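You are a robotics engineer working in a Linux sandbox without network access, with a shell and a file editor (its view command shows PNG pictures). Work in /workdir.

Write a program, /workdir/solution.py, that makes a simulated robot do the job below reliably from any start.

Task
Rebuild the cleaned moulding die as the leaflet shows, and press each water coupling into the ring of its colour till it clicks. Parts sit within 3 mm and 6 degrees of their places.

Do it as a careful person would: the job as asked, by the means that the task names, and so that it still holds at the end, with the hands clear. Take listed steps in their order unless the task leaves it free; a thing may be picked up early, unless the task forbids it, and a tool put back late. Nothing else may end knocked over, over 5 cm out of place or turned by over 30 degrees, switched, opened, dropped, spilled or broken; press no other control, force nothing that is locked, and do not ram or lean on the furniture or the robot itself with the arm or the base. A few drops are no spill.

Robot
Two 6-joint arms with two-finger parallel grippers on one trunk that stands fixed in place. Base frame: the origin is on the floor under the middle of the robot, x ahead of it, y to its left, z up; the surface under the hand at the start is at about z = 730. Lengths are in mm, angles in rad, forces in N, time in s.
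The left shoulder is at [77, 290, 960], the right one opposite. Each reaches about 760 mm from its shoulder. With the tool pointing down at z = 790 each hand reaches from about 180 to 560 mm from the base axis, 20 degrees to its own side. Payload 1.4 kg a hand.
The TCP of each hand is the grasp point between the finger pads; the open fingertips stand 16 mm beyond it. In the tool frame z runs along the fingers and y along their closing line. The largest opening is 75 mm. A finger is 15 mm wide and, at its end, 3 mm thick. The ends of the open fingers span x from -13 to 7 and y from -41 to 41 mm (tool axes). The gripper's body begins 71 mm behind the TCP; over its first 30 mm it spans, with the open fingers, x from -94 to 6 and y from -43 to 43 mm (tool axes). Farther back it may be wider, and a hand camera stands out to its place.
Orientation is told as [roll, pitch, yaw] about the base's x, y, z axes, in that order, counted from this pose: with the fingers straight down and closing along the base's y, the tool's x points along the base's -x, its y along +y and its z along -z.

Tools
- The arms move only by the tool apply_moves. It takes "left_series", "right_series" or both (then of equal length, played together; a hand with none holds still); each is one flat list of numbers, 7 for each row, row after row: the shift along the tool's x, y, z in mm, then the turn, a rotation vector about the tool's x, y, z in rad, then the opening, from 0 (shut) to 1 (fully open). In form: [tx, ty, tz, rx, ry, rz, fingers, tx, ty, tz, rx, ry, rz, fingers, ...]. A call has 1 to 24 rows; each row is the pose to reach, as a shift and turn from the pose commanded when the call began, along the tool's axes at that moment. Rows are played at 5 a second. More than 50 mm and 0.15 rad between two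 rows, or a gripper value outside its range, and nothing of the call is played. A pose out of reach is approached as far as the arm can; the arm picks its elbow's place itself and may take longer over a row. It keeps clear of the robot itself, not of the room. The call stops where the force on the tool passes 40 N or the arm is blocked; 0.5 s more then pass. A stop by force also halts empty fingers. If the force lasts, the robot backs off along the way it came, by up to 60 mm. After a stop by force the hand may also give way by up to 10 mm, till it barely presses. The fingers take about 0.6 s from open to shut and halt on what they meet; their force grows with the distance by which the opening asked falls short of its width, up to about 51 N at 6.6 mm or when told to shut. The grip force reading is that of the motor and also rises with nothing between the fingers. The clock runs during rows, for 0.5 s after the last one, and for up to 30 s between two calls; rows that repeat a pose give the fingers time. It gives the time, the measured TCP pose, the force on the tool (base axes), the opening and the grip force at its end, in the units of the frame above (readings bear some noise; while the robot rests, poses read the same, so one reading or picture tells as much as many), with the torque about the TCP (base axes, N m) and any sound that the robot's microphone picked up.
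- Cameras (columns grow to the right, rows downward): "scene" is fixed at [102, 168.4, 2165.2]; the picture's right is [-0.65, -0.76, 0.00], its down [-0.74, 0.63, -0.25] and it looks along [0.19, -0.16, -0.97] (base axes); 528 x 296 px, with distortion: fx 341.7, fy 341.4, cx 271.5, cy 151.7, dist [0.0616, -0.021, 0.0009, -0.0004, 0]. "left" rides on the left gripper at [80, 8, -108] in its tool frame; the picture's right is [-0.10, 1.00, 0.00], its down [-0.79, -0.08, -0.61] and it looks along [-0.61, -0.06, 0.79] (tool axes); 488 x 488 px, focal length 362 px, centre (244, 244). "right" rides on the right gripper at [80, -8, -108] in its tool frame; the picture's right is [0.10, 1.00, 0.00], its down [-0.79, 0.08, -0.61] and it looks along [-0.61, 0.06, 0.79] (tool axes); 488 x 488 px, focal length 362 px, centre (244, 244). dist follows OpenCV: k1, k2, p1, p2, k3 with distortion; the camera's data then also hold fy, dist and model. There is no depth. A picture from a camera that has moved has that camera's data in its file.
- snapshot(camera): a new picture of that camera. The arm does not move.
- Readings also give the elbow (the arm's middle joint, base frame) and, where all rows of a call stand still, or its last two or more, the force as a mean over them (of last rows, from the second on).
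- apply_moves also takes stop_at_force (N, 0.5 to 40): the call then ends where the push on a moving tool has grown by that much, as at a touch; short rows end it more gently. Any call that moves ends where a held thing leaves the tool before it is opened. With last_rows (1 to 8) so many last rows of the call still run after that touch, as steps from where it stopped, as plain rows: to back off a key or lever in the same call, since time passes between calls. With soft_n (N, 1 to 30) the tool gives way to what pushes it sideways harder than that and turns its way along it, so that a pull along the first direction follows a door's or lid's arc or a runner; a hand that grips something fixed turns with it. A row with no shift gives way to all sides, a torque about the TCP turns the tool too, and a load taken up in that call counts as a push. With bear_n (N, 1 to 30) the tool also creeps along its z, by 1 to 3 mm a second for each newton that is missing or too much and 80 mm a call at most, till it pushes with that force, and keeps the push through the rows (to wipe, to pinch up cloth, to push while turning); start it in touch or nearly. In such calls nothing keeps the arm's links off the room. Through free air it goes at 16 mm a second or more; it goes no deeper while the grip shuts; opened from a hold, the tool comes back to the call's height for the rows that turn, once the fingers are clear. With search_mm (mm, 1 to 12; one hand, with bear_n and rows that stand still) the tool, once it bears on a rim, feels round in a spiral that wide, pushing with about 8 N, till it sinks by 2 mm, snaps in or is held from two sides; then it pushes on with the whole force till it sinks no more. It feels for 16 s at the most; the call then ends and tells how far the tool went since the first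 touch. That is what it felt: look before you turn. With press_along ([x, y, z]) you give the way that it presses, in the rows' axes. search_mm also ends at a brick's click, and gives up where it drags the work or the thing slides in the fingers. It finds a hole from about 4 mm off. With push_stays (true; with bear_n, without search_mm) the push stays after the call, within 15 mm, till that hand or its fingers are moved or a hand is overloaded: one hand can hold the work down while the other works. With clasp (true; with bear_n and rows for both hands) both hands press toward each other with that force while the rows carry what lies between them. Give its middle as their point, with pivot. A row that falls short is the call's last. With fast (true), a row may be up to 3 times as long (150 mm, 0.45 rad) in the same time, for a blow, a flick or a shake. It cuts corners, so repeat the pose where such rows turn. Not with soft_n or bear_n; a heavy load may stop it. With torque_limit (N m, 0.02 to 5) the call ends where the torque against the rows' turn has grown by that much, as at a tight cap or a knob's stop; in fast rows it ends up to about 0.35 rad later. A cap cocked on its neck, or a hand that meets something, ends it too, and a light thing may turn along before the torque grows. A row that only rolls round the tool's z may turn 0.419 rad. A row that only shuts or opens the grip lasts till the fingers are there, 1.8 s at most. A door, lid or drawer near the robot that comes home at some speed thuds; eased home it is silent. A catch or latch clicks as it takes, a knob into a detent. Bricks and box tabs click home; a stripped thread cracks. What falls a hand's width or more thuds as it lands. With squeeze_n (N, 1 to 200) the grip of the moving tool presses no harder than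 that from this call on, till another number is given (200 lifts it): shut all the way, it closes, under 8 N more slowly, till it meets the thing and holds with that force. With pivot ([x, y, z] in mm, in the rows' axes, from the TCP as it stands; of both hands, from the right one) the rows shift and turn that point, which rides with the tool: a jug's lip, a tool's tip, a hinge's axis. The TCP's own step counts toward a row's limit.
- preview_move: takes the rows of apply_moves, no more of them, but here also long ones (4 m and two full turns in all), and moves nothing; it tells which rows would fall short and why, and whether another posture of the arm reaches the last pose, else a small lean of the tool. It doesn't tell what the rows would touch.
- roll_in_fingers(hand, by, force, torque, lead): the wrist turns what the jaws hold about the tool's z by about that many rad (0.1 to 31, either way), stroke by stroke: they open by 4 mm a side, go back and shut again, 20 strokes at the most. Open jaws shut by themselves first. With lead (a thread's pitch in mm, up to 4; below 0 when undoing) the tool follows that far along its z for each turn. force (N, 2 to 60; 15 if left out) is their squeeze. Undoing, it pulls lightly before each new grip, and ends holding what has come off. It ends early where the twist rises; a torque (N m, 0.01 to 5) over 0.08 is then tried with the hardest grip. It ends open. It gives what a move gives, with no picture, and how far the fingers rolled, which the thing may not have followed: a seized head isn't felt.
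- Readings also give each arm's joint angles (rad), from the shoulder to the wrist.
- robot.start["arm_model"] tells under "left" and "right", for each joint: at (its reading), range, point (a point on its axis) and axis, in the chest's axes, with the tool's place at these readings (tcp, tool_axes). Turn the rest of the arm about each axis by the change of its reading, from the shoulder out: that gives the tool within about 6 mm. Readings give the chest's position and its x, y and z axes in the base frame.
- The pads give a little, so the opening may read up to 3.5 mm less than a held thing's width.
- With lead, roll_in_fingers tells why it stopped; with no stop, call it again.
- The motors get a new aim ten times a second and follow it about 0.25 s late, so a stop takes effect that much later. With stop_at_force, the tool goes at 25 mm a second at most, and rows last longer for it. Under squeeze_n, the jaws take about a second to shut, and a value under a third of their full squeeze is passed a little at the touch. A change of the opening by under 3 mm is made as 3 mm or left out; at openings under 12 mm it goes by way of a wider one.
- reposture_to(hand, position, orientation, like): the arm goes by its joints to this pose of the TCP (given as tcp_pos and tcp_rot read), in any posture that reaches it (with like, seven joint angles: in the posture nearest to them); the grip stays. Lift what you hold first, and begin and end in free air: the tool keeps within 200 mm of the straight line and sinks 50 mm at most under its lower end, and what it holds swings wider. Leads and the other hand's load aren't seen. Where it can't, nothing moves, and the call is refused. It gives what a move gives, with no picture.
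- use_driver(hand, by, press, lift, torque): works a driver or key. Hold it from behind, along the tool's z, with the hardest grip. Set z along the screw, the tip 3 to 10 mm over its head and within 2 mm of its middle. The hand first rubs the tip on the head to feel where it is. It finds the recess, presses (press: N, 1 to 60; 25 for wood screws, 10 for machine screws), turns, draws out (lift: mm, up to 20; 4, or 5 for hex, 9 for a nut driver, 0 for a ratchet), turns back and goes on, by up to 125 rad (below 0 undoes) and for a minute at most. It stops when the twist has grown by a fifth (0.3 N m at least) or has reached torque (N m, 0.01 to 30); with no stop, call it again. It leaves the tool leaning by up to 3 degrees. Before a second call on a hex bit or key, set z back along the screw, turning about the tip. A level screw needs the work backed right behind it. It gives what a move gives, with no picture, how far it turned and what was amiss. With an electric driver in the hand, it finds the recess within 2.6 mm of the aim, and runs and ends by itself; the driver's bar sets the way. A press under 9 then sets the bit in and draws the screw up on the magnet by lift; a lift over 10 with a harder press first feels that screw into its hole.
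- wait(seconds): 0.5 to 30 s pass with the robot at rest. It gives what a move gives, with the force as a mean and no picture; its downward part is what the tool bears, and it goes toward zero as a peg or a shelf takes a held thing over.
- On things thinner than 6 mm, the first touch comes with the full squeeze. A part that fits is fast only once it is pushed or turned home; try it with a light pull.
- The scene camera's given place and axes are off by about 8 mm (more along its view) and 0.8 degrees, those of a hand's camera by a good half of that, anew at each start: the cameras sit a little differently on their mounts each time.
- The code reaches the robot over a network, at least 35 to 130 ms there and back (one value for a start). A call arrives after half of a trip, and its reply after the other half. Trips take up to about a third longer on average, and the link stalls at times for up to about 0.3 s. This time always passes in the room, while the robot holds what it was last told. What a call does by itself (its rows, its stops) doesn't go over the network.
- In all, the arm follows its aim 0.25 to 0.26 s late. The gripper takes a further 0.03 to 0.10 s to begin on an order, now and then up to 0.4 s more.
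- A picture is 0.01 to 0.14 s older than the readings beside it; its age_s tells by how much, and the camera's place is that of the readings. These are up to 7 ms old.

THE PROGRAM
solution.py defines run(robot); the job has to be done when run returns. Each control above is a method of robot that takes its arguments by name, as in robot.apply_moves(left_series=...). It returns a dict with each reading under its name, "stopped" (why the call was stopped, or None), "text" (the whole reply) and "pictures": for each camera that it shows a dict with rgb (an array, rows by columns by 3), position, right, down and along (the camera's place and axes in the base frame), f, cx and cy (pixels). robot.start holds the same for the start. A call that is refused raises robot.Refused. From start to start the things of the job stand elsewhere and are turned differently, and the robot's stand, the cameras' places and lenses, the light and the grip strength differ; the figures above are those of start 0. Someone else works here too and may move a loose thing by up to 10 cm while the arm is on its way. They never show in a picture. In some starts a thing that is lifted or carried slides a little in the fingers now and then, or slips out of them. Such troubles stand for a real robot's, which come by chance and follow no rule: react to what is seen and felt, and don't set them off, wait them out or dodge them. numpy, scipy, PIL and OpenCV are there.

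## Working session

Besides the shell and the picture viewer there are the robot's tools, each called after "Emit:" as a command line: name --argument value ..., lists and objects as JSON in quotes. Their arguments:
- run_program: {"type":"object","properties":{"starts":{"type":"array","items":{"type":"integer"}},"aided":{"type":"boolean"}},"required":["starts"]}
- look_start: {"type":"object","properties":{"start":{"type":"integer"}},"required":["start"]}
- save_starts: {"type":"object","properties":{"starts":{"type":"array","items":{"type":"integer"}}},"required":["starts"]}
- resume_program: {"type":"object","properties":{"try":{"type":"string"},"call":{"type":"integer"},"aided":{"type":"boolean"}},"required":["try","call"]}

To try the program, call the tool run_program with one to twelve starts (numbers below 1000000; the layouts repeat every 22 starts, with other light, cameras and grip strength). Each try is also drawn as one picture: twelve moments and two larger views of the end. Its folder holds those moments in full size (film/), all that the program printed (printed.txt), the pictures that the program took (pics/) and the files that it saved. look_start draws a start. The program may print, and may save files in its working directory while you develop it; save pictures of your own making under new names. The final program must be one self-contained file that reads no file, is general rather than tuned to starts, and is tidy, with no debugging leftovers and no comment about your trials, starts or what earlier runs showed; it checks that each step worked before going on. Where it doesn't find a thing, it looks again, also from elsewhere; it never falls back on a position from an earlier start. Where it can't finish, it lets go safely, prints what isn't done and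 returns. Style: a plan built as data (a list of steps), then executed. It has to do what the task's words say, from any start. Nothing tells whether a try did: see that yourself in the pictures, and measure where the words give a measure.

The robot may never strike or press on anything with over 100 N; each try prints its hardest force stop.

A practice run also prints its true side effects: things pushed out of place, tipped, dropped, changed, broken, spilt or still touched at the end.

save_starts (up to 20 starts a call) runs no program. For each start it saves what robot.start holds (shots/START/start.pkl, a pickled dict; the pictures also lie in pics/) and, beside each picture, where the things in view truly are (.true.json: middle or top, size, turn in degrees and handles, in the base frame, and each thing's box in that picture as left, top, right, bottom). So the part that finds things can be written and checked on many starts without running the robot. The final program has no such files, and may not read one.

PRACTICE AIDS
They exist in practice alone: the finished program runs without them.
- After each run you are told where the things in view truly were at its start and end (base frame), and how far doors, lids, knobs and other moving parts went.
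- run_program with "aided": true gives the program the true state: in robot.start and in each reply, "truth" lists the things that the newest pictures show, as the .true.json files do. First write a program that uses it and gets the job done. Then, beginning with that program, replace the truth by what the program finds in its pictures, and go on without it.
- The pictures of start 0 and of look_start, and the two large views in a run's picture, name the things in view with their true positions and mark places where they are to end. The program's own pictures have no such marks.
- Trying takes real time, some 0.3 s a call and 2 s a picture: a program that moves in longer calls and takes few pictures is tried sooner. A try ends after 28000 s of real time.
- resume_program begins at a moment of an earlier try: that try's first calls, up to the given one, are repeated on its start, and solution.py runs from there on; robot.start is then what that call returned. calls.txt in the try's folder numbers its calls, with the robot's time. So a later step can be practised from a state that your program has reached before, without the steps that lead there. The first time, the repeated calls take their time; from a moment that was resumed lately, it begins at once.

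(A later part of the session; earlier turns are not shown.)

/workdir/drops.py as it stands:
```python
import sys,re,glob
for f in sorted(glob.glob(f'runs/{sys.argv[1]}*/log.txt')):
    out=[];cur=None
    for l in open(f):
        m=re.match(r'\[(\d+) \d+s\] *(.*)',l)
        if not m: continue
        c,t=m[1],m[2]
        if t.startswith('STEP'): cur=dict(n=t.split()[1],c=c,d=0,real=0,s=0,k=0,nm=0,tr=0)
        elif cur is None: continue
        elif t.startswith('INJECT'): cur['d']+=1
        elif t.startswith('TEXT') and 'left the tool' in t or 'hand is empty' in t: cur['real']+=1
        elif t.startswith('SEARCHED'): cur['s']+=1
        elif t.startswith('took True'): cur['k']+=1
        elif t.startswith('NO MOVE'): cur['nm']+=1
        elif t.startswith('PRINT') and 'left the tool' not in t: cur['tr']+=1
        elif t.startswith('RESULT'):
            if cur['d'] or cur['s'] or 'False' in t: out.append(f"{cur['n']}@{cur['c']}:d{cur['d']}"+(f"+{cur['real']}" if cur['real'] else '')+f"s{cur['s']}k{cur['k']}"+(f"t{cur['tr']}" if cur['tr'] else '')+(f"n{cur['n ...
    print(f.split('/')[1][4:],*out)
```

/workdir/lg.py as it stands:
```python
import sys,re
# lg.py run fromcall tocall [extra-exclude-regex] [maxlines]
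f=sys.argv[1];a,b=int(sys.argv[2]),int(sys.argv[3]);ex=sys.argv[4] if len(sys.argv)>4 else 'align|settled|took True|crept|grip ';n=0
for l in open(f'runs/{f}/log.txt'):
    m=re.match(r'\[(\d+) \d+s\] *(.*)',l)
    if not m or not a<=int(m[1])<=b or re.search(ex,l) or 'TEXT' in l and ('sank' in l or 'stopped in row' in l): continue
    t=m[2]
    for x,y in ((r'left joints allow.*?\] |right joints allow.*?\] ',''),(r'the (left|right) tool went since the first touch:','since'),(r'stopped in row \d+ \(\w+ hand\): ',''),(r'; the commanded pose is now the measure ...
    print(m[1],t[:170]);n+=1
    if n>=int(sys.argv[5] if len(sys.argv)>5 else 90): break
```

```bash
cd /workdir; cat src/c_solids.py src/j_grips.py
```

```text
# ------------------------------------------------------------------- shapes
# A shape's origin is its middle and its z points up when it is fitted.
# An outline is a pair of arrays: points on edges, and the edges' directions there.

def rectangle(x, y, z, length, width, pitch=5.0):
    points, tangents = [], []
    for along, across, a, b in ((EX, EY, length, width), (EY, EX, width, length)):
        n = max(3, int(a / pitch))
        t = ((np.arange(n) + 0.5) / n - 0.5) * (a - 2)
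        for sign in (-1, 1):
            points.append([x, y, z] + t[:, None] * along + sign * b / 2 * across)
            tangents.append(np.tile(along, (n, 1)))
    return np.vstack(points), np.vstack(tangents)


def circle(x, y, z, r, n=16):
    a = np.arange(n) * 2 * np.pi / n
    return np.c_[x + r * np.cos(a), y + r * np.sin(a), z + 0 * a], np.c_[-np.sin(a), np.cos(a), 0 * a]


def line(a, b, pitch):
    a, b = np.asarray(a, float), np.asarray(b, float)
    n = max(1, round(norm(b - a) / pitch))
    return a + (np.arange(n)[:, None] + 0.5) / n * (b - a), np.tile(unit(b - a), (n, 1))


def joined(outlines):
    return tuple(np.concatenate(column) for column in zip(*outlines))


def steps(low, high, pitch):
    return np.linspace(low, high, max(2, int(np.ceil(abs(high - low) / pitch)) + 1))


class Box:
    """A block; holes are (x, y, radius) in its top, and its lower edges may be chamfered."""

    def __init__(self, size, colour, holes=(), chamfer=0.0):
        self.half, self.holes = np.array(size) / 2, holes
        self.height, self.reach = size[2], norm(self.half)
        x, y, z = self.half
        levels = [(0, z), (0, chamfer - z)] + [(chamfer, -z)] * (chamfer > 0)
        rims = np.array([[[a * (x - inset), b * (y - inset), level] for a, b in ((1, 1), (1, -1), (-1, -1), (-1, 1))]
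                         for inset, level in levels])
        pairs = [(rim[i - 1], rim[i]) for rim in rims for i in range(4)] + list(zip(rims[0], rims[1]))
        pitch = max(3.0, max(size) / 25)
        self.edges = joined([line(a, b, pitch) for a, b in pairs] + [circle(a, b, z, r, 12) for a, b, r in holes])
        self.corners = rims.reshape(-1, 3)
        sides = [EX, EY, -EX, -EY]
        self.normals = unit(sides + [EZ, -EZ] + [side - EZ for side in sides] * (chamfer > 0))
        self.offsets = (self.corners @ self.normals.T).max(0)
        points = np.column_stack(combinations(*[np.linspace(2.5 - h, h - 2.5, n) for h, n in zip(self.half, (4, 4, 3))]))
        self.core = points, [colour] * len(points)
        points = np.column_stack(combinations(*[(-h - 4, -0.6 * h, 0.6 * h, h + 4) for h in self.half]))
        points = points[(np.abs(points) > self.half).sum(1) == 1]
        self.halo = points, [colour] * len(points)

    def distance(self, points):
        beyond = np.abs(points) - self.half
        return norm(np.maximum(beyond, 0)) + np.minimum(beyond.max(-1), 0)

    def span(self, origins, rays, shrink=0.0):
        """Where rays enter and leave the block, in multiples of their length."""
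        closing = rays @ self.normals.T
        closing = np.where(np.abs(closing) < 1e-9, 1e-9, closing)
        meeting = (self.offsets - shrink - origins @ self.normals.T) / closing
        return np.where(closing < 0, meeting, -np.inf).max(-1), np.where(closing > 0, meeting, np.inf).min(-1)

    def hides(self, eye, points):
        enter, leave = self.span(points, eye - points, 0.1)
        return (enter < leave) & (leave > 0) & (enter < 1)

    def outline(self, eye):
        points, tangents = self.edges
        seen = ~self.hides(eye, points)
        return points[seen], tangents[seen]

    def skin(self, pitch):
        faces = []
        for i in range(3):
            ranges = [(-h, h) if j == i else steps(-h, h, pitch) for j, h in enumerate(self.half)]
            faces.append(np.column_stack(combinations(*ranges)))
        return np.vstack(faces)


class Turned:
    """A round part; its profile lists (height, radius, colour from there on) from the bottom up.

    A blunt rim shows only where it is seen against the background.
    """

    def __init__(self, profile, bore=0.0):
        self.height = profile[-1][0]
        self.z = np.array([p[0] for p in profile]) - self.height / 2 + 1e-6 * np.arange(len(profile))
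        self.r = np.array([p[1] for p in profile], float)
        self.colours = [p[2] for p in profile[:-1]]
        self.reach = np.hypot(self.z, self.r).max()
        self.half = np.array([self.r.max(), self.r.max(), self.height / 2])
        rims = [circle(0, 0, z, r, int(8 + 1.6 * r)) for z, r in zip(self.z, self.r)]
        bores = [circle(0, 0, z, bore, 10) for z in self.z[[0, -1]] if bore]
        self.edges = joined(rims + bores)
        slopes = np.arctan2(np.diff(self.r), np.diff(self.z))
        blunt = np.r_[False, np.abs(np.diff(slopes)) < 0.5, [False] * (1 + len(bores))]
        self.blunt = np.repeat(blunt, [len(points) for points, _ in rims + bores])
        flanks = [line([r0, 0, z0], [r1, 0, z1], 2.0)
                  for z0, z1, r0, r1 in zip(self.z, self.z[1:], self.r, self.r[1:]) if z1 - z0 > 1.5]
        self.flanks = joined(flanks)
        self.corners = joined([circle(0, 0, z, r, 32) for z, r in zip(self.z, self.r)])[0]
        levels = np.linspace(2 - self.half[2], self.half[2] - 2, 12)
        points = joined([circle(0, 0, z, 0.8 * self.radius(z) - 1.8, 4) for z in levels])[0]
        self.core = self.painted(points)
        ends = [circle(0, 0, z + 5 * np.sign(z), 2, 3) for z in self.z[[0, -1]]]
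        self.halo = self.painted(joined([circle(0, 0, z, self.radius(z) + 3.5, 5) for z in levels] + ends)[0])

    def painted(self, points):
        return points, [self.colours[i - 1] for i in np.searchsorted(self.z[:-1], points[:, 2]).clip(1)]

    def radius(self, z):
        return np.interp(z, self.z, self.r)

    def distance(self, points):
        ends = np.abs(points[..., 2]) - self.height / 2
        return np.maximum(norm(points[..., :2]) - self.radius(points[..., 2]), ends)

    def hides(self, eye, points):
        rays = unit(eye - points)
        middle = -(points * rays).sum(-1)
        room = self.reach ** 2 + middle ** 2 - (points ** 2).sum(-1)
        near = (room > 0) & (middle > -np.sqrt(np.abs(room)))
        root = np.sqrt(room[near])
        first, last = np.maximum(middle[near] - root, 0), middle[near] + root
        along = first[:, None] + (last - first)[:, None] * np.linspace(0.1, 1, 20) ** 1.5
        hidden = np.zeros(len(points), bool)
        hidden[near] = (self.distance(points[near, None] + along[..., None] * rays[near, None]) < -0.15).any(1)
        return hidden

    def outline(self, eye):
        (r, _, z), (dr, _, dz) = self.flanks[0].T, self.flanks[1].T
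        cosine = (r + dr / dz * (eye[2] - z)) / max(norm(eye[:2]), 1e-6)
        shown = ~self.blunt | ((unit(self.edges[0] * [1, 1, 0]) * unit(eye - self.edges[0])).sum(1) < 0.2)
        pieces, grazed = [[column[shown] for column in self.edges]], np.abs(cosine) < 0.98
        for sign in (-1, 1):
            angle = np.arctan2(eye[1], eye[0]) + sign * np.arccos(np.clip(cosine, -1, 1))
            c, s = np.cos(angle), np.sin(angle)
            pieces.append((np.c_[r * c, r * s, z][grazed], np.c_[dr * c, dr * s, dz][grazed]))
        points, tangents = joined(pieces)
        seen = ~self.hides(eye, points)
        return points[seen], tangents[seen]

    def skin(self, pitch):
        path = np.c_[np.r_[0, self.r, 0], self.z[[0, *range(len(self.z)), -1]]]
        rings = np.vstack([a + steps(0, 1, pitch / norm(b - a))[:, None] * (b - a) for a, b in zip(path, path[1:])])
        return np.vstack([circle(0, 0, z, r, int(2 * np.pi * r / pitch) + 3)[0] for r, z in rings])


class Thing:
    """A shape at a place in the world."""

    def __init__(self, shape, pose, name=""):
        self.shape, self.pose, self.name = shape, pose, name
        self.merit, self.examined = 0.0, False      # how well pictures bear the pose out; whether close ones did
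        self.wobble = 0.012                             # rad, by which it may lean otherwise than its pose says

    @property
    def middle(self):
        return self.pose[:3, 3]

    def distance(self, points):
        return self.shape.distance(apply(inv(self.pose), points))

    def hides(self, eye, points):
        back = inv(self.pose)
        return self.shape.hides(apply(back, eye), apply(back, points))

    def outline(self, eye):
        points, tangents = self.shape.outline(apply(inv(self.pose), eye))
        return apply(self.pose, points), tangents @ self.pose[:3, :3].T


class Heights:
    """How high things stand, seen from above in cells of a millimetre."""

    CORNER, SIZE = np.array([-340, -720]), np.array([780, 1440])

    def __init__(self, cells):
        self.cells = cells

    @classmethod
    def table(cls):
        cells = np.full(cls.SIZE, TABLE, np.float32)
        cells[:TABLE_FRONT - 6 - cls.CORNER[0]] -= 20
        return cls(cells)

    @classmethod
    def grid(cls):
        """The cells' x as a column and their y as a row."""
        return cls.CORNER[0] + np.arange(cls.SIZE[0])[:, None], cls.CORNER[1] + np.arange(cls.SIZE[1])

    @classmethod
    def index(cls, points):
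        cell = np.clip(np.rint(points[..., :2] - cls.CORNER).astype(int), 0, cls.SIZE - 1)
        return cell[..., 0], cell[..., 1]

    def at(self, points):
        return self.cells[self.index(points)]

    def plus(self, things):
        cells = self.cells.copy()
        for thing in things:
            if isinstance(thing.shape, Turned):
                points = apply(thing.pose, thing.shape.skin(0.7))
                np.maximum.at(cells, self.index(points), points[:, 2])
                continue
            corners = np.rint(apply(thing.pose, thing.shape.corners))
            x, y = combinations(*[np.arange(c.min(), c.max() + 1) for c in corners.T[:2]])
            points = np.c_[x, y, 0 * x]
            enter, leave = thing.shape.span(apply(inv(thing.pose), points), thing.pose[2, :3], -0.01)
            np.maximum.at(cells, self.index(points[enter < leave]), leave[enter < leave])
        return Heights(cells)

    def grown(self, radius):
        size = 2 * radius + 1
        kernel = cv2.getStructuringElement(cv2.MORPH_ELLIPSE if radius < 8 else cv2.MORPH_RECT, (size, size))
        return Heights(cv2.dilate(self.cells, kernel))

    def headroom(self, points):
        """How far the lowest of each set of points is above what stands under it."""
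        return (points[..., 2] - self.at(points)).min(-1)


# --------------------------------------------------------- choosing the grips
# Risks are rough numbers that add up; 1 is about as bad as two more moves of a part.

class Grips:
    """Ways to hold a part: its frames in tool axes, each with its width and its risk."""

    def __init__(self, poses, widths, risks):
        self.poses, self.widths, self.risks = np.asarray(poses), np.asarray(widths), np.asarray(risks)


def held_poses(shape):
    """Frames of a shape between the fingers."""
    swings = about(EY, np.arange(48) * np.pi / 24)
    if isinstance(shape, Box):
        faces = np.concatenate([about(EZ, [0, np.pi / 2]), about(EX, [np.pi / 2, -np.pi / 2])])
        k, face, x, z = combinations(np.arange(0, 48, 2), np.arange(4), np.arange(-7, 10, 4), np.arange(6, 23, 2.5))
        return frame(swings[k] @ DOWN @ faces[face], np.c_[x, 0 * x, z])
    depths = np.array([13.2, 11.5, 10, 7.5, 4.5])
    k, level, z = combinations(np.arange(-18, 19), steps(3 - shape.half[2], shape.half[2] - 2, 3.5), depths)
    sideways = frame(swings[k] @ DOWN, np.c_[0 * z + 0.5, 0 * z, z]) @ frame(p=-level[:, None] * EZ)
    endways = [frame(turn(side * EX * np.pi / 2) @ turn(EZ * np.pi / 2), [x, 0, z])
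               for side in (-1, 1) for x in (0.5, 3) for z in depths]
    return np.concatenate([sideways, endways])


@functools.cache
def grips_of(shape):
    """The grips in which the pads bear well on a shape."""
    skin, found = shape.skin(1.3 if isinstance(shape, Turned) else 2.5), []
    for pose in held_poses(shape):
        x, y, z = (points := apply(pose, skin)).T
        outside = np.max([x - FINGER_FRONT, z - FINGER_TIP, finger_back(z) - x], 0)
        width = 2 * np.abs(y[outside < 1.5]).max(initial=0)
        bite = np.min([6.7 - x, 14.1 - z, x + np.minimum(12 - z / 2, 9), z + 15], 0)
        touched = (np.abs(y) > width / 2 - 0.3) & (bite > 0)
        if touched.sum() > 3 and width < 60 and z.min() > -45:
            span = norm(points[touched].std(0) * [1, 0, 1])
            offset = points[touched].mean(0) * [1, 0, 1] - pose[:3, 3]
            risk = (2.5 * np.exp(-min(bite[touched].max(), 5.5) / 1.3) + 1.5 * np.exp(-span / 1.3)
                    + 2 * np.exp(-outside[np.abs(y) > width / 2 + 0.6].min(initial=9))
                    + 0.03 * norm(cross(offset, pose[:3, 2])) + 0.004 * norm(offset))
            if risk < 0.9:
                found.append((pose, width, risk))
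    return Grips(*zip(*found))


def levelled(pose):
    """A round part's pose, spun so that its y axis is level."""
    axis = pose[:3, 2]
    side = unit(cross(EZ, axis) if abs(axis[2]) < 0.9999 else cross(axis, EX))
    return frame(np.c_[cross(side, axis), side, axis], pose[:3, 3])


class Place:
    """Where a part rests, depth mm deep in a hole, and the poses in which a hand may have it there.

    From a slack hole a part may be let go aslant: it rights itself.
    """

    def __init__(self, shape, pose, depth=0.0, risk=0.0, spins=48, slack=False, click=False):
        self.shape, self.pose, self.depth, self.slack, self.click = shape, pose, depth, slack, click
        self.mouth, self.tight = pose[2, 3] - shape.half[2] + depth, depth > 0 and not slack
        origin, spins = (pose, 2) if isinstance(shape, Box) else (levelled(pose), spins)
        spin, tilt = combinations(np.arange(spins) * 2 * np.pi / spins, [0, 0.13, 0.26] if slack else [0])
        mouth = frame(p=(depth - shape.half[2]) * EZ)
        aslant = shifted(mouth @ frame(about(EY, tilt)), shape.half[0] * tilt[:, None] * EZ) @ inv(mouth)
        self.poses, self.risks, self.exact = origin @ frame(about(EZ, spin)) @ aslant, risk + 1.2 * tilt, tilt == 0

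    def holds(self, pose):
        """Whether a part at this pose sits all the way down in the hole, the right way round."""
        off = pose[:3, 3] - self.pose[:3, 3]
        square = isinstance(self.shape, Turned) or abs(pose[:3, 0] @ self.pose[:3, 0]) > 0.99
        return norm(off[:2]) < 2.2 and -6 < off[2] < 2 and pose[2, 2] > 0.996 and square

    def putting(self, grips):
        """What putting a part here adds to the risk; a leaning hand's camera sees a tight hole badly."""
        lean = np.arccos(np.clip(-slants(self.poses, grips)[2], -1, 1))
        blind = np.where(lean < 0.7, 0, np.inf if self.click else 1.5)
        return np.float32(self.risks[:, None] + self.tight * (2.5 * np.maximum(lean - 0.3, 0) + blind))


class Room:
    """What a hand has to keep clear of: fixed things, and loose ones, which fall at a touch."""

    RADII = (0, 2, 4, 7, 11)
    WEIGHTS = np.array([0.1, 0.35, 0.12, 0.04, 0.0, 1.0, 1.3, 0.6, 0.2, 0.05])
    SOFTNESS = np.repeat([1.0, 2.5], 5)

    def __init__(self, fixed, loose):
        self.heights = fixed.plus(loose)
        maps = fixed, Heights(np.full_like(fixed.cells, 3 * TABLE)).plus(loose)
        self.cells = np.stack([heights.grown(r).cells.ravel() for heights in maps for r in self.RADII], -1)

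    def headroom(self, tools, points):
        """For each frame and each map: how far the lowest of the points is above what stands near it."""
        rows = np.float32(shifted(tools, np.r_[0.5 - Heights.CORNER, 0])[:, :3].transpose(1, 2, 0))
        x, y, z = np.float32(np.c_[points, np.ones(len(points))]) @ rows
        under = self.cells.take(x.astype(np.int32) * np.int32(Heights.SIZE[1]) + y.astype(np.int32), 0, mode="clip")
        return np.subtract(z[..., None], under, out=under).min(0)

    def risk(self, headroom):
        risk = np.exp(-np.maximum(headroom, 0) / self.SOFTNESS) @ self.WEIGHTS
        return np.where(headroom[..., [0, 5]].min(-1) < 0, np.inf, risk)


def way_out(tools):
    """The direction nearest to straight up in which the open fingers slide off a part."""
    closing = tools[..., :3, 1]
    return unit(EZ - closing * closing[..., 2:])


def slants(poses, grips):
    """For each pose of a part and each grip: how steeply the tool's x, y and z axes rise."""
    return [np.float32(poses[:, 2, :3]) @ np.float32(grips.poses[:, axis, :3].T) for axis in range(3)]


def rate(arm, poses, grips, room, plays=(5,)):
    """For each pose of a part and each grip: the risk of having the hand there, and the best play of the fingers."""
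    risks, best_play = np.full((2, len(poses), len(grips.poses)), np.inf, np.float32)
    back, roll, up = slants(poses, grips)
    pairs, body = np.argwhere((up < -0.36) & (np.abs(roll) < 0.45) & (back < 0.6)), body_points(arm.cal.mount())
    for chunk in np.array_split(pairs, len(pairs) // 2000 + 1):
        tools = poses[chunk[:, 0]] @ inv(grips.poses[chunk[:, 1]])
        keep = room.headroom(tools, np.vstack([[0, 0, 12], body[::7] - 4 * EZ]))[:, 0] > 0
        keep[keep] = arm.can_reach(tools[keep], 0.03)
        keep[keep] = arm.can_reach(shifted(tools[keep], 45 * EZ), 0.02)
        (i, k), tools = chunk[keep].T, tools[keep]

        def fingers(play, lift=0):
            aside, above = tools[:, :3, 1] * (grips.widths[k, None] / 2 + play), lift * way_out(tools)
            return np.minimum(*[room.headroom(shifted(tools, side * aside + above), FINGER * [1, side, 1])
                                for side in (-1, 1)])

        shut, lifts = room.headroom(tools, body) - 4, [0]
        if len(plays) > 1:
            shut, lifts = np.minimum(shut, fingers(0)), [0, 15]
        options = [room.risk(np.min([shut] + [fingers(play, lift) for lift in lifts], 0)) + 2 * np.exp(-play / 1.6)
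                   for play in plays]
        posture = 0.6 * np.exp((0.03 - arm.cal.margin(tools)) / 0.06) + 0.6 * (1 + up[i, k]) + 2 * roll[i, k] ** 2
        risks[i, k] = np.min(options, 0) + posture + 0.7 * count_near(tools, arm.failed, 15, 0.2)
        best_play[i, k] = np.array(plays)[np.argmin(options, 0)]
    return risks, best_play


def resting_turns(shape):
    """The ways in which a shape may be laid down between two grips."""
    if isinstance(shape, Turned):
        return turn(EY * np.pi / 2)[None]
    return np.concatenate([about(EX, np.arange(3) * np.pi / 2), turn(EY * np.pi / 2)[None]])


def stages(shape, parts):
    """Free places where a part can wait: on the mat before the die, or in a hole."""
    headings = np.arange(24) * np.pi / 12
    x, y, heading, k = combinations([-165, -125], np.arange(-150, 151, 60), headings, np.arange(len(resting_turns(shape))))
    poses = frame(about(EZ, heading) @ resting_turns(shape)[k], np.c_[x, y, 0 * x])
    poses = shifted(poses, (MAT - apply(poses, shape.corners)[..., 2].min(1))[:, None] * EZ)
    places = [Place(shape, pose, risk=0.1 if pose[0, 3] > -150 else 0.2, spins=2) for pose in poses]
    if isinstance(shape, Turned):
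        stem = shape.z[shape.r.argmax()] + shape.half[2]
        places += [Place(shape, frame(p=[-150, y, MAT + shape.half[2]]), risk=0.8, spins=24) for y in range(-150, 151, 60)]
        places += [Place(shape, frame(p=[-56, y, shape.half[2]]), risk=1.3, spins=24) for y in (-54, 54)]
        places += [Place(shape, pose, min(stem, 12), 0.3, 24) for pose in racked(shape)]
        places += [Place(shape, frame(p=[x, y, shape.half[2] - stem]), stem, 0.1, 24, slack=True)
                   for x, y, r in PILLAR_HOLES if shape.r[1] + 1.5 < r < shape.r.max() - 1]
    return [place for place in places if all(part.distance(place.pose[:3, 3]) > shape.half[0] + 22 for part in parts)]


@dataclass
class Move:
    """One carry of a part: by which arm, in which grip, from which frame of the tool and to which place."""

    part: Thing
    arm: Arm
    held: np.ndarray
    width: float
    play: float
    tool: np.ndarray
    place: Place
    risk: float


CARRY = 0.5


def picks_of(arms, part, room):
    """For each arm, pose and grip: the risk of picking a part, and the best play of the fingers."""
    grips, poses = grips_of(part.shape), Place(part.shape, part.pose).poses
    risks, plays = zip(*[rate(arm, poses, grips, room, (3, 5.5, 9)) for arm in arms])
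    return np.array(risks) + grips.risks, np.array(plays)


def first_move(arms, part, goals, between, room):
    """The first of the least risky series of carries that brings a part to one of the goals, or None."""
    grips, places, (picks, plays) = grips_of(part.shape), goals + between, picks_of(arms, part, room)
    if np.isinf(picks.min()):
        return None
    poses, extra, exact = joined([(place.poses, place.putting(grips), place.exact) for place in places])
    firsts = np.cumsum([0] + [len(place.poses) for place in places[:-1]])
    takes, puts = [], []
    for arm in arms:
        risks = rate(arm, poses, grips, room)[0]
        takes.append(np.minimum.reduceat(np.where(exact[:, None], risks, np.inf), firsts) + grips.risks + CARRY)
        puts.append(np.minimum.reduceat(risks + extra, firsts))
    takes, puts = np.array(takes), np.array(puts)
    rest = np.r_[np.zeros(len(goals)), np.full(len(between), np.inf)]
    for _ in range(3):
        rest = np.minimum(rest, (takes + (puts + rest[:, None]).min(1, keepdims=True)).min((0, 2)))
    onward = puts + rest[:, None]
    total = picks + onward.min(1)[:, None] + CARRY
    a, i, k = np.unravel_index(total.argmin(), total.shape)
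    if np.isinf(total[a, i, k]):
        return None
    tool = Place(part.shape, part.pose).poses[i] @ inv(grips.poses[k])
    return Move(part, arms[a], grips.poses[k], grips.widths[k], plays[a, i, k], tool, places[onward[a, :, k].argmin()],
                total[a, i, k])
```

```bash
cd /workdir; cat src/h_arm.py src/i_look.py src/f_view.py
```

```text
# -------------------------------------------------------------- moving an arm

ROWS_PER_CALL = 24
FRICTION = 1e-3 * np.array([4, 10.5, 9, 7, 3, 4])       # rad, by which the joints trail their command
TREMBLE = 0.018 * np.array([0.6, 1, -1, 1, 1, 1])       # rad, a little more than the joints stick


class Trouble(Exception):
    """Something did not go as planned."""


class Stopped(Trouble):
    """An arm did not get where it was told to go."""


class Dropped(Trouble):
    """A hand that should hold a part is empty."""


def trunk_room(tools, shoulder):
    """How far the hand, at frames in the base frame, stays from the robot's cross-beam and its own foot."""
    points = apply(tools, [[0, 0, 0], [-44, 0, -70], [-44, 0, -220], [80, 0, -108]])
    beam = np.hypot(np.maximum(points[..., 0] - 145, 0), points[..., 2] - 840) - [72, 96, 126, 48]
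    return np.minimum(beam, norm(points[..., :2] - shoulder[:2]) - [135, 160, 150, 100]).min(-1)


def count_near(tools, others, distance, angle):
    """For each frame: how many of the others lie within a distance and an angle of it."""
    near = [(norm(tools[:, :3, 3] - other[:3, 3]) < distance)
            & ((tools[:, :3, :3] * other[:3, :3]).sum((1, 2)) > 1 + 2 * np.cos(angle)) for other in others]
    return np.sum(near, 0)


class Arm:
    """One arm, moved in world coordinates through its calibration."""

    def __init__(self, robot, side, base):
        self.robot, self.side, self.sign = robot, side, 1 if side == "left" else -1
        self.reply, self.chain = robot.start, Chain(robot.start, side)
        picture = robot.start["pictures"][side]
        self.lens = Lens(picture)
        self.cal = Calibration(self.chain, inv(self.read) @ picture_frame(picture), base)
        self.posture = self.command = self.q            # where the joints should be, and what they are told
        self.trim, self.trend = np.zeros((2, 6))        # what they are told on top, and which way they last went
        self.force, self.point = 0.0, np.zeros(3)       # the upward force (N) that a point of the tool exerts
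        self.opening, self.in_step, self.clicks = OPENING, True, 0
        self.refused, self.failed = [], []              # frames that were not reached, and those at which a grip went wrong

    def reading(self, name):
        return np.array(self.reply[f"{self.side}_{name}"], float)

    @property
    def read(self):
        return frame(Rotation.from_euler("xyz", self.reading("tcp_rot")).as_matrix() @ DOWN, self.reading("tcp_pos"))

    @property
    def q(self):
        return self.chain.inverse(self.read)

    @property
    def gap(self):
        return float(self.reading("finger_gap"))

    @property
    def tool(self):
        return self.cal.tool(self.q, self.trend)

    @property
    def aim(self):
        """Where the tool was last told to be."""
        return self.cal.tool(self.posture)

    @property
    def foot(self):
        return apply(self.cal.foot(self.cal.x), self.chain.shoulder)

    def radial(self, point):
        return np.arctan2(*(point - self.foot).T[1::-1])

    def rows(self, commands):
        moves = inv(self.chain.forward(self.command)) @ self.chain.forward(commands)
        turns = turn_of(moves[:, :3, :3])
        for before, after in zip(turns, turns[1:]):
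            if norm(after - before) > np.pi:
                after -= 2 * np.pi * unit(after)
        table = np.c_[moves[:, :3, 3], turns, np.full(len(moves), self.opening / OPENING)]
        return {f"{self.side}_series": table.ravel().tolist()}

    def send(self, commands):
        """Gives the joints their commands, one a row."""
        while len(commands):
            count = max(1, (np.abs(commands[:ROWS_PER_CALL] - self.command).sum(1) < 2.5).cumprod().sum())
            try:
                self.reply = self.robot.apply_moves(**self.rows(commands[:count]))
            except self.robot.Refused as refusal:
                self.lose_command()
                raise Stopped(f"{self.side} arm: {refusal}") from refusal
            self.command, commands, text = commands[count - 1], commands[count:], self.reply["text"]
            self.clicks += bool(re.search("heard.*(snap|click)", text))
            if self.reply["stopped"] or "out of reach" in text:
                self.lose_command()
                kind = Dropped if "left the tool" in text else Stopped
                raise kind(f"{self.side} arm: {(self.reply['stopped'] or 'out of reach').split(';')[0]}")
            if self.opening == 0 and self.gap < 3:
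                self.posture = self.q
                raise Dropped(f"the {self.side} hand is empty")

    def play(self, postures, force=None, shake=None):
        """Goes through postures, one a row, while the force changes evenly.

        Each joint is told more by what friction and force take from it.
        """
        postures, force = np.asarray(postures), self.force if force is None else force
        trends = np.array(list(itertools.accumulate(np.diff([self.posture, *postures], axis=0) / 0.002,
                                                    lambda trend, step: np.clip(trend + step, -1, 1), initial=self.trend)))
        forces = np.linspace(self.force, force, len(postures) + 1)[1:, None]
        commands = postures + self.trim + forces * self.chain.give(postures, self.point)
        self.force, self.posture, self.trend = force, postures[-1], trends[-1] * (shake is None)
        self.send(commands + (trends[1:] * FRICTION if shake is None else shake))

    def bear(self, force, rows=2):
        """Changes the upward force, where the tool stands."""
        self.play([self.posture] * rows, force)

    def relax(self):
        """Takes off whatever the joints push with."""
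        self.posture, self.trend = self.q, np.zeros(6)
        self.bear(0.0)

    def lose_command(self):
        """After the robot has stopped by itself, the measured pose has to stand in for the commanded one."""
        self.posture = self.command = self.q
        self.force, self.trim, self.trend, self.in_step = 0.0, np.zeros(6), np.zeros(6), False

    def regain_command(self):
        tool = self.chain.forward(self.command)
        with contextlib.suppress(self.robot.Refused):
            self.reply = self.robot.reposture_to(
                hand=self.side, position=tool[:3, 3].tolist(), like=self.reading("joint angles").tolist(),
                orientation=Rotation.from_matrix(tool[:3, :3] @ DOWN).as_euler("xyz").tolist())
            self.in_step = True

    def way(self, start, end, pace):
        """Postures along a line in joint space, at most pace mm apart."""
        ends = self.chain.forward(np.linspace(start, end, 9))
        moves = difference(ends[1:], ends[:-1])
        count = 8 * max(norm(moves[:, :3]).max() / pace, norm(moves[:, 3:]).max() / 0.12)
        return np.linspace(start, end, int(max(count, np.abs(end - start).max() / 0.13)) + 2)[1:]

    def line(self, start, end, pace):
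        """Postures along a straight line between two frames."""
        move = difference(end, start)
        count = int(max(norm(move[:3]) / pace, norm(move[3:]) / 0.08)) + 1
        return self.cal.joints(nudged(start, np.arange(1, count + 1)[:, None] / count * move))

    def slide(self, tool, pace=5.0, force=None):
        """Moves along a straight line."""
        self.play(self.line(self.aim, tool, pace), force)

    def can_follow(self, postures):
        try:
            return "fall short" not in self.robot.preview_move(**self.rows(postures))["text"]
        except self.robot.Refused:
            return False

    def go(self, tool, heights, opening, points):
        """Takes points that ride with the tool over whatever stands in the way to a frame; False if no way is found.

        The fingers take the new opening once the hand has risen.
        """
        if not self.in_step:
            self.regain_command()
        for across in itertools.islice(self.routes(tool, heights, points), 5):
            rising = self.line(self.aim, across[0], 20)
            onward = [rising[-1]]
            for q in self.cal.joints(across[1:]):
                onward += [onward[-1], *self.way(onward[-1], q, 40 if opening else 25)]
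            onward += [onward[-1]] * 2 + [*self.line(across[-1], tool, 15)] + [self.cal.joints(tool)] * 2
            postures = np.vstack([rising, onward[1:]])
            if self.can_follow(postures[np.linspace(0, len(postures) - 1, 20).astype(int)]):
                self.trim = np.zeros(6)
                try:
                    if opening != self.opening:
                        self.play(rising)
                        self.opening, postures = opening, onward
                    self.play(postures)
                    return True
                except Stopped as trouble:
                    print(trouble)
                    break
        self.refused.append(tool)
        return False

    def tremble(self):
        """Comes to rest with a dying shake, which frees the joints from their friction."""
        swings = np.repeat(np.linspace(1, 0, 10) * (-1.0) ** np.arange(10), 2)
        self.play([self.posture] * len(swings), shake=swings[:, None] * TREMBLE)

    def miss(self, point):
        """What a point of the tool lacks of being where it should be."""
        return apply(self.aim, point) - apply(self.tool, point)

    def make_up(self, nudge):
        """Tells the joints that much more from now on."""
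        self.trim = self.trim + self.cal.joints(nudged(self.aim, nudge)) - self.cal.joints(self.aim)

    def settle(self, tool, point):
        """Brings a point of the tool to rest where this frame has it."""
        self.slide(tool, 10)
        for _ in range(3):
            self.tremble()
            if norm(self.miss(point) * [1, 1, 0.2]) < 1.2:
                break
            self.make_up(0.7 * difference(self.aim, self.tool))

    def creep(self, tool, point):
        """Steers a point of the tool down along a straight line in small steps; False if something holds it up."""
        for posture in self.line(self.aim, tool, 3):
            self.play([posture])
            if self.miss(point)[2] < -7:
                return False
            self.make_up(np.r_[np.clip(0.45 * self.miss(point), -1, 1), 0, 0, 0])
        return True

    def approach(self, tool, point, within, back=EZ):
        """Creeps to a frame, and again from a little farther back as long as it ends too far aside."""
        for tries_left in (2, 1, 0):
            if not self.creep(tool, point):
                return False
            if norm(self.miss(point)[:2]) < within or not tries_left:
                return True
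            self.slide(shifted(tool, 11 * back))

    def grip(self, opening, rows=3):
        self.opening = float(np.clip(opening, 0, OPENING))
        self.send(np.array([self.command] * rows))

    def look(self):
        picture = self.robot.snapshot(camera=self.side)["pictures"][self.side]
        mount = self.cal.mount()
        view = View(picture["rgb"], self.lens, self.tool @ mount, self.lens.free(mount, self.gap))
        view.readings = self.q, self.trend
        return view

    def can_reach(self, tools, least=0.05):
        """Whether the joints have room at these frames, the hand is clear of the robot and none was refused."""
        room = trunk_room(inv(self.cal.foot(self.cal.x)) @ tools, self.chain.shoulder)
        good = (self.cal.margin(tools) > least) & (room > 0)
        close = good & (room < 60)
        if close.any():
            good[close] = trunk_room(self.chain.forward(self.cal.joints(tools[close])), self.chain.shoulder) > 0
        return good & (count_near(tools, self.refused, 60, 0.32) == 0) if least > 0 else good

    def ascent(self, tool, level):
        """Frames on the way from this one up to a level: straight up as far as the arm reaches, then drawn in."""
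        upright = shifted(tool, steps(0, max(level - tool[2, 3], 0), 5)[:, None] * EZ)
        reached = (self.cal.margin(upright) > 0.01).cumprod().sum()
        if reached == len(upright):
            return upright[-1:]
        drawn = shifted(upright[-1], steps(10, 120, 10)[:, None] * unit((self.foot - tool[:3, 3]) * [1, 1, 0]))
        return np.array([upright[max(reached - 1, 0)], drawn[(self.cal.margin(drawn) > 0.03).argmax()]])

    def routes(self, tool, heights, points):
        """Yields the frames to pass between rising from here and sinking to a frame, no higher than needed."""
        start, heights = self.aim, heights.grown(8)
        bearing = (self.radial(start[:3, 3]) + self.radial(tool[:3, 3])) / 2
        middle = frame(tool_axes(bearing, 0.15), self.foot + 330 * (turn(bearing * EZ) @ EX))
        for at_ends, level in itertools.product((13, 3, -np.inf), (-20, 5, 30, 50, 70, 90, 110, 135, 160)):
            up, down = self.ascent(start, level), self.ascent(tool, level)[::-1]
            middle[2, 3] = max(level, 100)
            for across in (np.array([*up, *down]), np.array([*up, middle, *down])):
                corners = self.cal.joints(across)
                passed = self.cal.tool(np.linspace(corners[:-1], corners[1:], 50, axis=1))
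                room, main = heights.headroom(apply(passed, points)), slice(len(up) - 1, len(passed) + 1 - len(down))
                if (self.can_reach(np.concatenate(passed[main])[3:], 0.0 if at_ends == 13 else -0.05).all()
                        and room[main].min() > 13 and room.min() > at_ends):
                    yield across


# ---------------------------------------------------------- where to look from

def viewpoints(arm, targets, distances, heights, leans=(-0.25, 0.0, 0.25, 0.5), rolls=(0.0,), room=25):
    """Tool frames in reach and clear of things that put one of the targets before the fingertips."""
    targets = np.atleast_2d(targets)
    index, distance, yaw, lean, roll = combinations(np.arange(len(targets)), distances, np.linspace(-1.5, 1.5, 9), leans, rolls)
    axes, mount = tool_axes(arm.radial(targets[index]) + yaw, lean, roll), arm.cal.mount()
    spot = mount[:3, 3] + distance[:, None] * (mount[:3, :3] @ unit([0, -0.28, 1]))
    tools = frame(axes, targets[index] - (axes @ spot[..., None])[..., 0])
    tools = tools[arm.can_reach(tools, 0.1)]
    return tools[heights.grown(25).headroom(apply(tools, hand_points(OPENING - 30, mount)[::3])) > room]


def sight(arm, tools, points, heights):
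    """For each frame and point: how sharply the camera would see it, and from which direction."""
    cameras = tools @ arm.cal.mount()
    local = apply(inv(cameras), points)
    rays = cameras[:, None, :3, 3] - points
    sharp = (sample(arm.lens.free(arm.cal.mount(), OPENING), arm.lens.project(local * [1.08, 1.08, 1])) > 0) * (local[..., 2] > 60)
    rays, distance = unit(rays), norm(rays)
    for along in (6, 14, 24, 36, 50, 70, 95):
        passing = points + along * rays
        sharp = sharp * (passing[..., 2] > heights.at(passing))
    return sharp * np.clip(rays[..., 2] * 2.5 - 0.5, 0, 1) * 250 / np.maximum(distance, 200), rays


def tour(arm, tools, points, heights, count, earlier=()):
    """Yields frames, one after the other, that add most to seeing the points from many sides."""
    sharp, rays = sight(arm, tools, points, heights)
    worth = sharp.copy()

    def discount(seen, directions):
        alike = np.exp(((rays * directions).sum(-1) - 1) / 0.09)
        worth[:] *= 1 - np.minimum(seen, 1) * (0.35 + 0.6 * alike)

    for view in earlier:
        discount(view.sees(points) * 250 / norm(view.eye - points), unit(view.eye - points))
    for _ in range(min(count, len(tools))):
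        travel = np.abs(arm.cal.joints(tools) - arm.posture).max(1)
        best = np.argmax(worth.sum(1) * (1 - 0.06 * travel))
        yield tools[best]
        discount(sharp[best], rays[best])
        worth[best] = 0


# ----------------------------------------------------------------- pictures

def picture_frame(picture):
    axes = np.c_[picture["right"], picture["down"], picture["along"]]
    return frame(nearest_rotation(axes), picture["position"])


def sample(image, pixels):
    pixels = np.asarray(pixels, np.float32)
    flat = pixels.reshape(-1, 2)
    count = len(flat)
    grid = np.concatenate([flat, np.zeros((-count % 512 or 512, 2), np.float32)]).reshape(-1, 512, 2)
    values = cv2.remap(image, grid, None, cv2.INTER_LINEAR)
    return values.reshape((-1,) + image.shape[2:])[:count].reshape(pixels.shape[:-1] + image.shape[2:])


class Lens:
    """A hand camera's optics, and which of its pixels the hand leaves free."""

    def __init__(self, picture):
        self.f, self.centre = picture["f"], np.array([picture["cx"], picture["cy"]], float)
        self.size, self.gain = np.shape(picture["rgb"])[:2], np.ones(3)

    def project(self, local):
        return self.centre + self.f * local[..., :2] / np.maximum(local[..., 2:], 1.0)

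    def free(self, mount, gap, front_only=False):
        mask = np.zeros(self.size, np.uint8)
        mask[3:-3, 3:-3] = 1
        for patch in hand_cover(gap, front_only):
            pixels = np.clip(self.project(apply(inv(mount), patch)), -3000, 3000)
            cv2.fillConvexPoly(mask, cv2.convexHull(np.rint(pixels).astype(np.int32)), 0)
        return 255 * cv2.erode(mask, np.ones((3, 3) if front_only else (7, 7), np.uint8))


class View:
    """A hand camera's picture with the camera's frame in the world."""

    def __init__(self, rgb, lens, camera, free):
        self.rgb, self.lens, self.camera, self.free = rgb, lens, camera, free
        self.logarithm = (4000 * np.log(self.smooth() + 25)).astype(np.uint16)

    def smooth(self):
        return cv2.GaussianBlur(np.asarray(self.rgb, np.float32), (0, 0), 0.8)

    def tones(self, pixels):
        return sample(self.logarithm, pixels) * np.float32(0.01)

    @property
    def eye(self):
        return self.camera[:3, 3]

    def project(self, points, camera=None):
        camera = self.camera if camera is None else camera
        return self.lens.project((points - camera[:3, 3]) @ camera[:3, :3])

    def rays(self, pixels):
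        flat = (np.asarray(pixels, float) - self.lens.centre) / self.lens.f
        return unit(np.concatenate([flat, np.ones_like(flat[..., :1])], -1)) @ self.camera[:3, :3].T

    def ground(self, pixels, z):
        rays = self.rays(pixels)
        return self.eye + rays * ((z - self.eye[2]) / np.minimum(rays[..., 2], -1e-3))[..., None]

    def sees(self, points, blockers=()):
        seen = sample(self.free, self.project(points)) == 255
        for thing in blockers:
            seen[seen] = ~thing.hides(self.eye, points[seen])
        return seen

    def normals(self, points, tangents):
        pixels = self.project(points)
        along = unit(self.project(points + 0.1 * tangents) - pixels)
        return pixels, np.c_[along[:, 1], -along[:, 0]]

    def edges(self, pixels, normals, reach, least=1.0):
        """For each pixel, the offset along its normal to the likeliest edge, and its strength."""
        offsets = np.arange(-reach - 1, reach + 1.01, 0.5)
        across = pixels[:, None] + normals[:, None] * offsets[:, None]
        side = (normals[:, ::-1] * [-1, 1])[:, None]
        profile = self.tones([across + k * side for k in (-1.2, 0, 1.2)]).mean(0)
        slope = norm(profile[:, 2:] - profile[:, :-2])
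        before, here, after = slope[:, :-2], slope[:, 1:-1], slope[:, 2:]
        peaks = (here >= before) & (here > after) & (here > least)
        merit = peaks * np.sqrt(np.minimum(here, 12)) * np.exp(-0.5 * (offsets[2:-2] / (0.8 * reach)) ** 2)
        pick = np.arange(len(pixels)), merit.argmax(1)
        a, b, c = before[pick], here[pick], after[pick]
        found = offsets[2:-2][pick[1]] + 0.25 * (a - c) / np.minimum(a - 2 * b + c, -1e-6)
        return np.where(peaks[pick], found, 0.0), b * peaks[pick]

    def slopes(self, points, normals, pivot):
        """How far pixels move along their normals when the points are nudged about a pivot."""
        R = self.camera[:3, :3]
        local = (points - self.eye) @ R
        depth = local[:, 2:]
        pull = np.c_[normals, -(normals * local[:, :2]).sum(1, keepdims=True) / depth] * self.lens.f / depth
        pull = pull @ R.T
        return np.c_[pull, cross(points - pivot, pull)]


def robust_step(J, offsets, scale, stiffness, drift, noise=0.5):
    """The nudge that explains the offsets, outliers aside, against a prior; and its information."""
    x = np.zeros(J.shape[1])
    for _ in range(6):
        weights = 1 / (1 + ((offsets - J @ x) / scale) ** 2) ** 2 / noise ** 2
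        information = (J.T * weights) @ J + stiffness
        x = np.linalg.solve(information, (J.T * weights) @ offsets - stiffness @ drift)
    return x, information


def align_camera(view, outline, reaches, spread=(15.0, 0.08), blockers=()):
    """Moves the view's camera till the outline lies on edges: (points matched, share, covariance)."""
    points, tangents = outline
    first = view.camera
    stiffness = np.diag(np.repeat(spread, 3) ** -2.0)
    for reach in reaches:
        seen = view.sees(points, blockers)
        if seen.sum() < 20:
            return 0, 0.0, None
        pixels, normals = view.normals(points[seen], tangents[seen])
        offsets, strength = view.edges(pixels, normals, reach, 1.5)
        J = -view.slopes(points[seen], normals, view.eye)
        found = strength > 0
        x, information = robust_step(J[found], offsets[found], reach / 2.5, stiffness, difference(view.camera, first))
        view.camera = nudged(view.camera, x)
    matched = found & (np.abs(offsets - J @ x) < 0.6)
    return int(matched.sum()), float(matched.mean()), np.linalg.inv(information)


def colour_spots(view):
    hue, saturation, value = np.moveaxis(cv2.cvtColor(view.smooth() / 255, cv2.COLOR_RGB2HSV), -1, 0)
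    masks = {"blue": (hue > 205) & (hue < 255) & (saturation > 0.3),
             "red": ((hue < 16) | (hue > 340)) & (saturation > 0.42),
             "yellow": (hue > 44) & (hue < 80) & (saturation > 0.38)}
    spots = []
    for colour, mask in masks.items():
        count, _, stats, middles = cv2.connectedComponentsWithStats((mask & (value > 0.22)).astype(np.uint8))
        spots += [(colour, middles[i]) for i in range(1, count) if 30 < stats[i, 4] < 9000]
    return spots


def find_die(view):
    """Corrects a camera frame whose height and tilt are roughly right; gives the covariance, or None."""
    marks = RINGS + [("yellow", *LABEL)]
    wanted = np.array([complex(x, y) for _, x, y in marks])
    spots = colour_spots(view)
    places = np.array([complex(*view.ground(pixel, 0.0)[:2]) for _, pixel in spots])
    alike = [[i for i, spot in enumerate(spots) if spot[0] == mark[0]] for mark in marks]
    guesses = {}
    for a, b in ((0, 1), (1, 2), (2, 3), (0, 2), (1, 3)):
        for i, j in ((i, j) for i in alike[a] for j in alike[b] if i != j):
            ratio = (places[j] - places[i]) / (wanted[b] - wanted[a])
            if not 0.6 < abs(ratio) < 1.6:
                continue
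            pairs = []
            for k, options in enumerate(alike):
                misses = np.abs(places[options] - places[i] - ratio * (wanted[k] - wanted[a]))
                if options and misses.min() < (45 if k == 4 else 11):
                    pairs.append((k, options[misses.argmin()]))
            if len(pairs) >= 3:
                guesses[tuple(pairs)] = np.angle(ratio), places[i] - ratio * wanted[a]
    first, best = view.camera, (0, None, view.camera)
    for pairs, (angle, origin) in sorted(guesses.items(), key=lambda g: -len(g[0]))[:6]:
        rough = inv(frame(turn(EZ * angle), [origin.real, origin.imag, 0])) @ first
        points = np.array([[*marks[k][1:], 0.0] for k, _ in pairs])
        pixels = np.array([spots[i][1] for _, i in pairs])
        x = least_squares(lambda x: np.r_[(view.project(points, nudged(rough, x)) - pixels).ravel() / 2,
                                          x / [80, 80, 15, 0.1, 0.1, 0.3]],
                          np.zeros(6), loss="soft_l1", x_scale=[1, 1, 1, 0.004, 0.004, 0.004]).x
        view.camera = nudged(rough, x)
        count, share, covariance = align_camera(view, die_outline(), (14, 10, 7, 5, 3, 2, 2))
        if share > 0.5 and count > max(best[0], 150):
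            best = count, covariance, view.camera
    view.camera = best[2]
    return best[1]
```

```bash
cd /workdir; python3 drops.py 027; ls runs/027_start30 | head -80 | tr '\n' ' '; python3 lg.py 027_start30 219 330 'settled|crept|grip|align|bear' 50
```

```text
start22 0@150:d1s2k2n1 2@415:d1s1k1 6@591:d1s1k1 10@786:d0s2k2 12@981:d0s1k4t1 14@1315:d1s2k5t1 15@1599:d2s2k4 18@1885:d1s3k1n3FAIL 19@2156:d1s1k2
start24 0@146:d1s1k2 2@279:d1s1k2 5@457:d1s1k1 11@758:d0+1s1k2 12@852:d4+1s6k7 15@1575:d0s2k0n3FAIL 17@1844:d1s1k2 18@1936:d3s4k4n1 19@2236:d1s1k4
start25 1@194:d1+1s2k3 2@332:d1+2s3k6t1 3@613:d0s1k1 4@690:d0s1k1 7@878:d3s3k4 10@1244:d1s2k1 14@1558:d6s6k10 15@2061:d4s4k7 16@2429:d0+1s1k2 17@2524:d2s2k4 18@2726:d3s4k8n1 19@3190:d0s1k3t1
start26 1@190:d1+1s2k3 2@330:d1s1k3 3@463:d0+1s1k2 5@593:d1s2k5 6@853:d2+1s3k3 8@1064:d0s2k0n3FAIL 9@1297:d1+2s3k11FAIL
start30 1@219:d1s3k1n3FAIL 4@621:d4+1s9k14t18n2FAIL 5@1824:d0s4k3t4
start31 1@198:d1s1k2 3@334:d2+1s3k3 4@505:d0s1k3t4 5@668:d0s2k0n3FAIL 7@948:d1s1k2 8@1064:d1s1k3 11@1296:d4+1s5k5 12@1580:d1s1k4 13@1781:d3s3k7 15@2351:d0s1k3 17@2619:d1s1k1
start33 1@192:d1s1k2 5@405:d1s3k1n3FAIL 6@716:d1s1k1 9@921:d2s2k3 14@1441:d1s1k5t2 15@1825:d1s1k4 17@2109:d1s1k2 19@2256:d3s3k7
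start34 1@200:d1s3k1n3FAIL 3@545:d2s2k3 4@707:d0s2k0n3FAIL 5@946:d0s2k0n3FAIL 7@1230:d3s6k12t14n3FAIL 8@3110:d0s2k0n3FAIL
calls.txt ck0_159.pkl ck1_219.pkl ck2_503.pkl ck3_552.pkl ck4_621.pkl ck5_1824.pkl ck6_2153.pkl ck7_2192.pkl ep1106.pkl ep1408.pkl ep1469.pkl ep159.pkl ep1591.pkl ep1712.pkl ep1769.pkl ep1823.pkl ep1877.pkl ep1932.pkl ep1986.pkl ep2040.pkl ep2440.pkl ep268.pkl ep383.pkl ep502.pkl ep875.pkl ep997.pkl film film.png log.txt nomove1470.pkl nomove1592.pkl nomove269.pkl nomove384.pkl nomove503.pkl pics printed.txt recs.pkl sheet0.jpg sheet1.jpg sheet2.jpg solution.py 219 fit see 0.92 d [0.3 0 -1] at [0.3 60 -2] ERR [0.3 0 -1] tilt 0/0
219 RESULT True
219 STEP 1 steel insert 0 0 real 261
219 TAKE steel insert [36.1 432.5 -22.2] up0.98 left risk 1.08 lean +0.13 roll -0.14 w44+9 held [1 0 21] -> [0 0 -1] 1
223 fit see 0.96 d [0.1 -0.8 0.3] at [36.3 431.7 -21.9] ERR [0 -0.4 0.1] tilt 12/12
235 took True
241 INJECT
241 PRINT left arm: the held thing left the tool
268 SEARCHED steel insert [0.6 -6.1 35.6] new [] missing ['steel insert']
269 LOST [('steel insert', [1, 0, 6], 24)]
269 NO MOVE []
```

```bash
cd /workdir; grep -l "ep" t1?.py t2?.py | xargs ls -lt | head -5; cat t22.py | head -40; cat pv.py; cat lg.py
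```

```text
-rw-r--r-- 1 agent agent 1095 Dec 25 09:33 t20.py
-rw-r--r-- 1 agent agent 1128 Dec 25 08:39 t13.py
-rw-r--r-- 1 agent agent 1119 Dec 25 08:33 t11.py
exec(open('dv.py').read())
import cProfile,pstats,resource
for n,s in SHAPES.items(): print(n,len(grips_of(s).poses),len(stages(s,[])),sum(len(p.poses) for p in stages(s,[])))
job=restore(_g.glob('runs/026_start29/ck10_*')[0]);part=[p for p in job.bench.loose if p.name=='lock block'][0];part.pose=frame(turn(EX*np.pi/2),[-169,-133,-26.2])
pr=cProfile.Profile();pr.enable();m=job.next_move('lock block',job.seat(PLAN[10]));pr.disable();print(desc(m),resource.getrusage(0).ru_maxrss//1024)
pstats.Stats(pr).sort_stats('cumtime').print_stats(14)
for _ in range(4):
    part=m.part;part.pose=m.place.pose
    if job.seat(PLAN[10]).holds(part.pose): break
    m=job.next_move('lock block',job.seat(PLAN[10]));print(desc(m),m.place.pose[:3,:3].round(1).tolist(),m.held[:3,3])
import sys,glob,re,cv2,numpy as np
# pv.py run fromcall tocall [cols] [size] -> v/pv.png ; pictures by call number
run,a,b=sys.argv[1],int(sys.argv[2]),int(sys.argv[3]);cols=int(sys.argv[4]) if len(sys.argv)>4 else 4;sz=int(sys.argv[5]) if len(sys.argv)>5 else 300
calls=[int(l.split()[0]) for l in open(f'runs/{run}/calls.txt') if 'snapshot' in l]
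pics=sorted([p for p in glob.glob(f'runs/{run}/pics/*.png') if not p.split('/')[-1].startswith('000')],key=lambda p:int(p.split('/')[-1].split('_')[0]))
ims=[]
for c,p in zip(calls[-len(pics):],pics):
    if a<=c<=b:
        im=cv2.resize(cv2.imread(p),(sz,sz),interpolation=cv2.INTER_AREA);im=(255*(im/255.)**.7).astype(np.uint8);cv2.putText(im,str(c),(3,14),0,.5,(0,255,255));ims.append(im)
ims+=[ims[0]*0]*(-len(ims)%cols)
cv2.imwrite('v/pv.png',np.vstack([np.hstack(ims[i:i+cols]) for i in range(0,len(ims),cols)]))
import sys,re
# lg.py run fromcall tocall [extra-exclude-regex] [maxlines]
f=sys.argv[1];a,b=int(sys.argv[2]),int(sys.argv[3]);ex=sys.argv[4] if len(sys.argv)>4 else 'align|settled|took True|crept|grip ';n=0
for l in open(f'runs/{f}/log.txt'):
    m=re.match(r'\[(\d+) \d+s\] *(.*)',l)
    if not m or not a<=int(m[1])<=b or re.search(ex,l) or 'TEXT' in l and ('sank' in l or 'stopped in row' in l): continue
    t=m[2]
    for x,y in ((r'left joints allow.*?\] |right joints allow.*?\] ',''),(r'the (left|right) tool went since the first touch:','since'),(r'stopped in row \d+ \(\w+ hand\): ',''),(r'; the commanded pose is now the measured one',''),(' water coupling','C'),(' core pin','P'),('guide pillar','pillar'),(r'pic \d+ ',''),('share ',''),(r'\.0\b',''),(r'-0\b(?!\.)','0'),('tip xy off ',''),(' False$',''),(r'(fit \w+ \S+ d \[.*?\]) \[.*?\]',r'\1')): t=re.sub(x,y,t)
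    print(m[1],t[:170]);n+=1
    if n>=int(sys.argv[5] if len(sys.argv)>5 else 90): break
```

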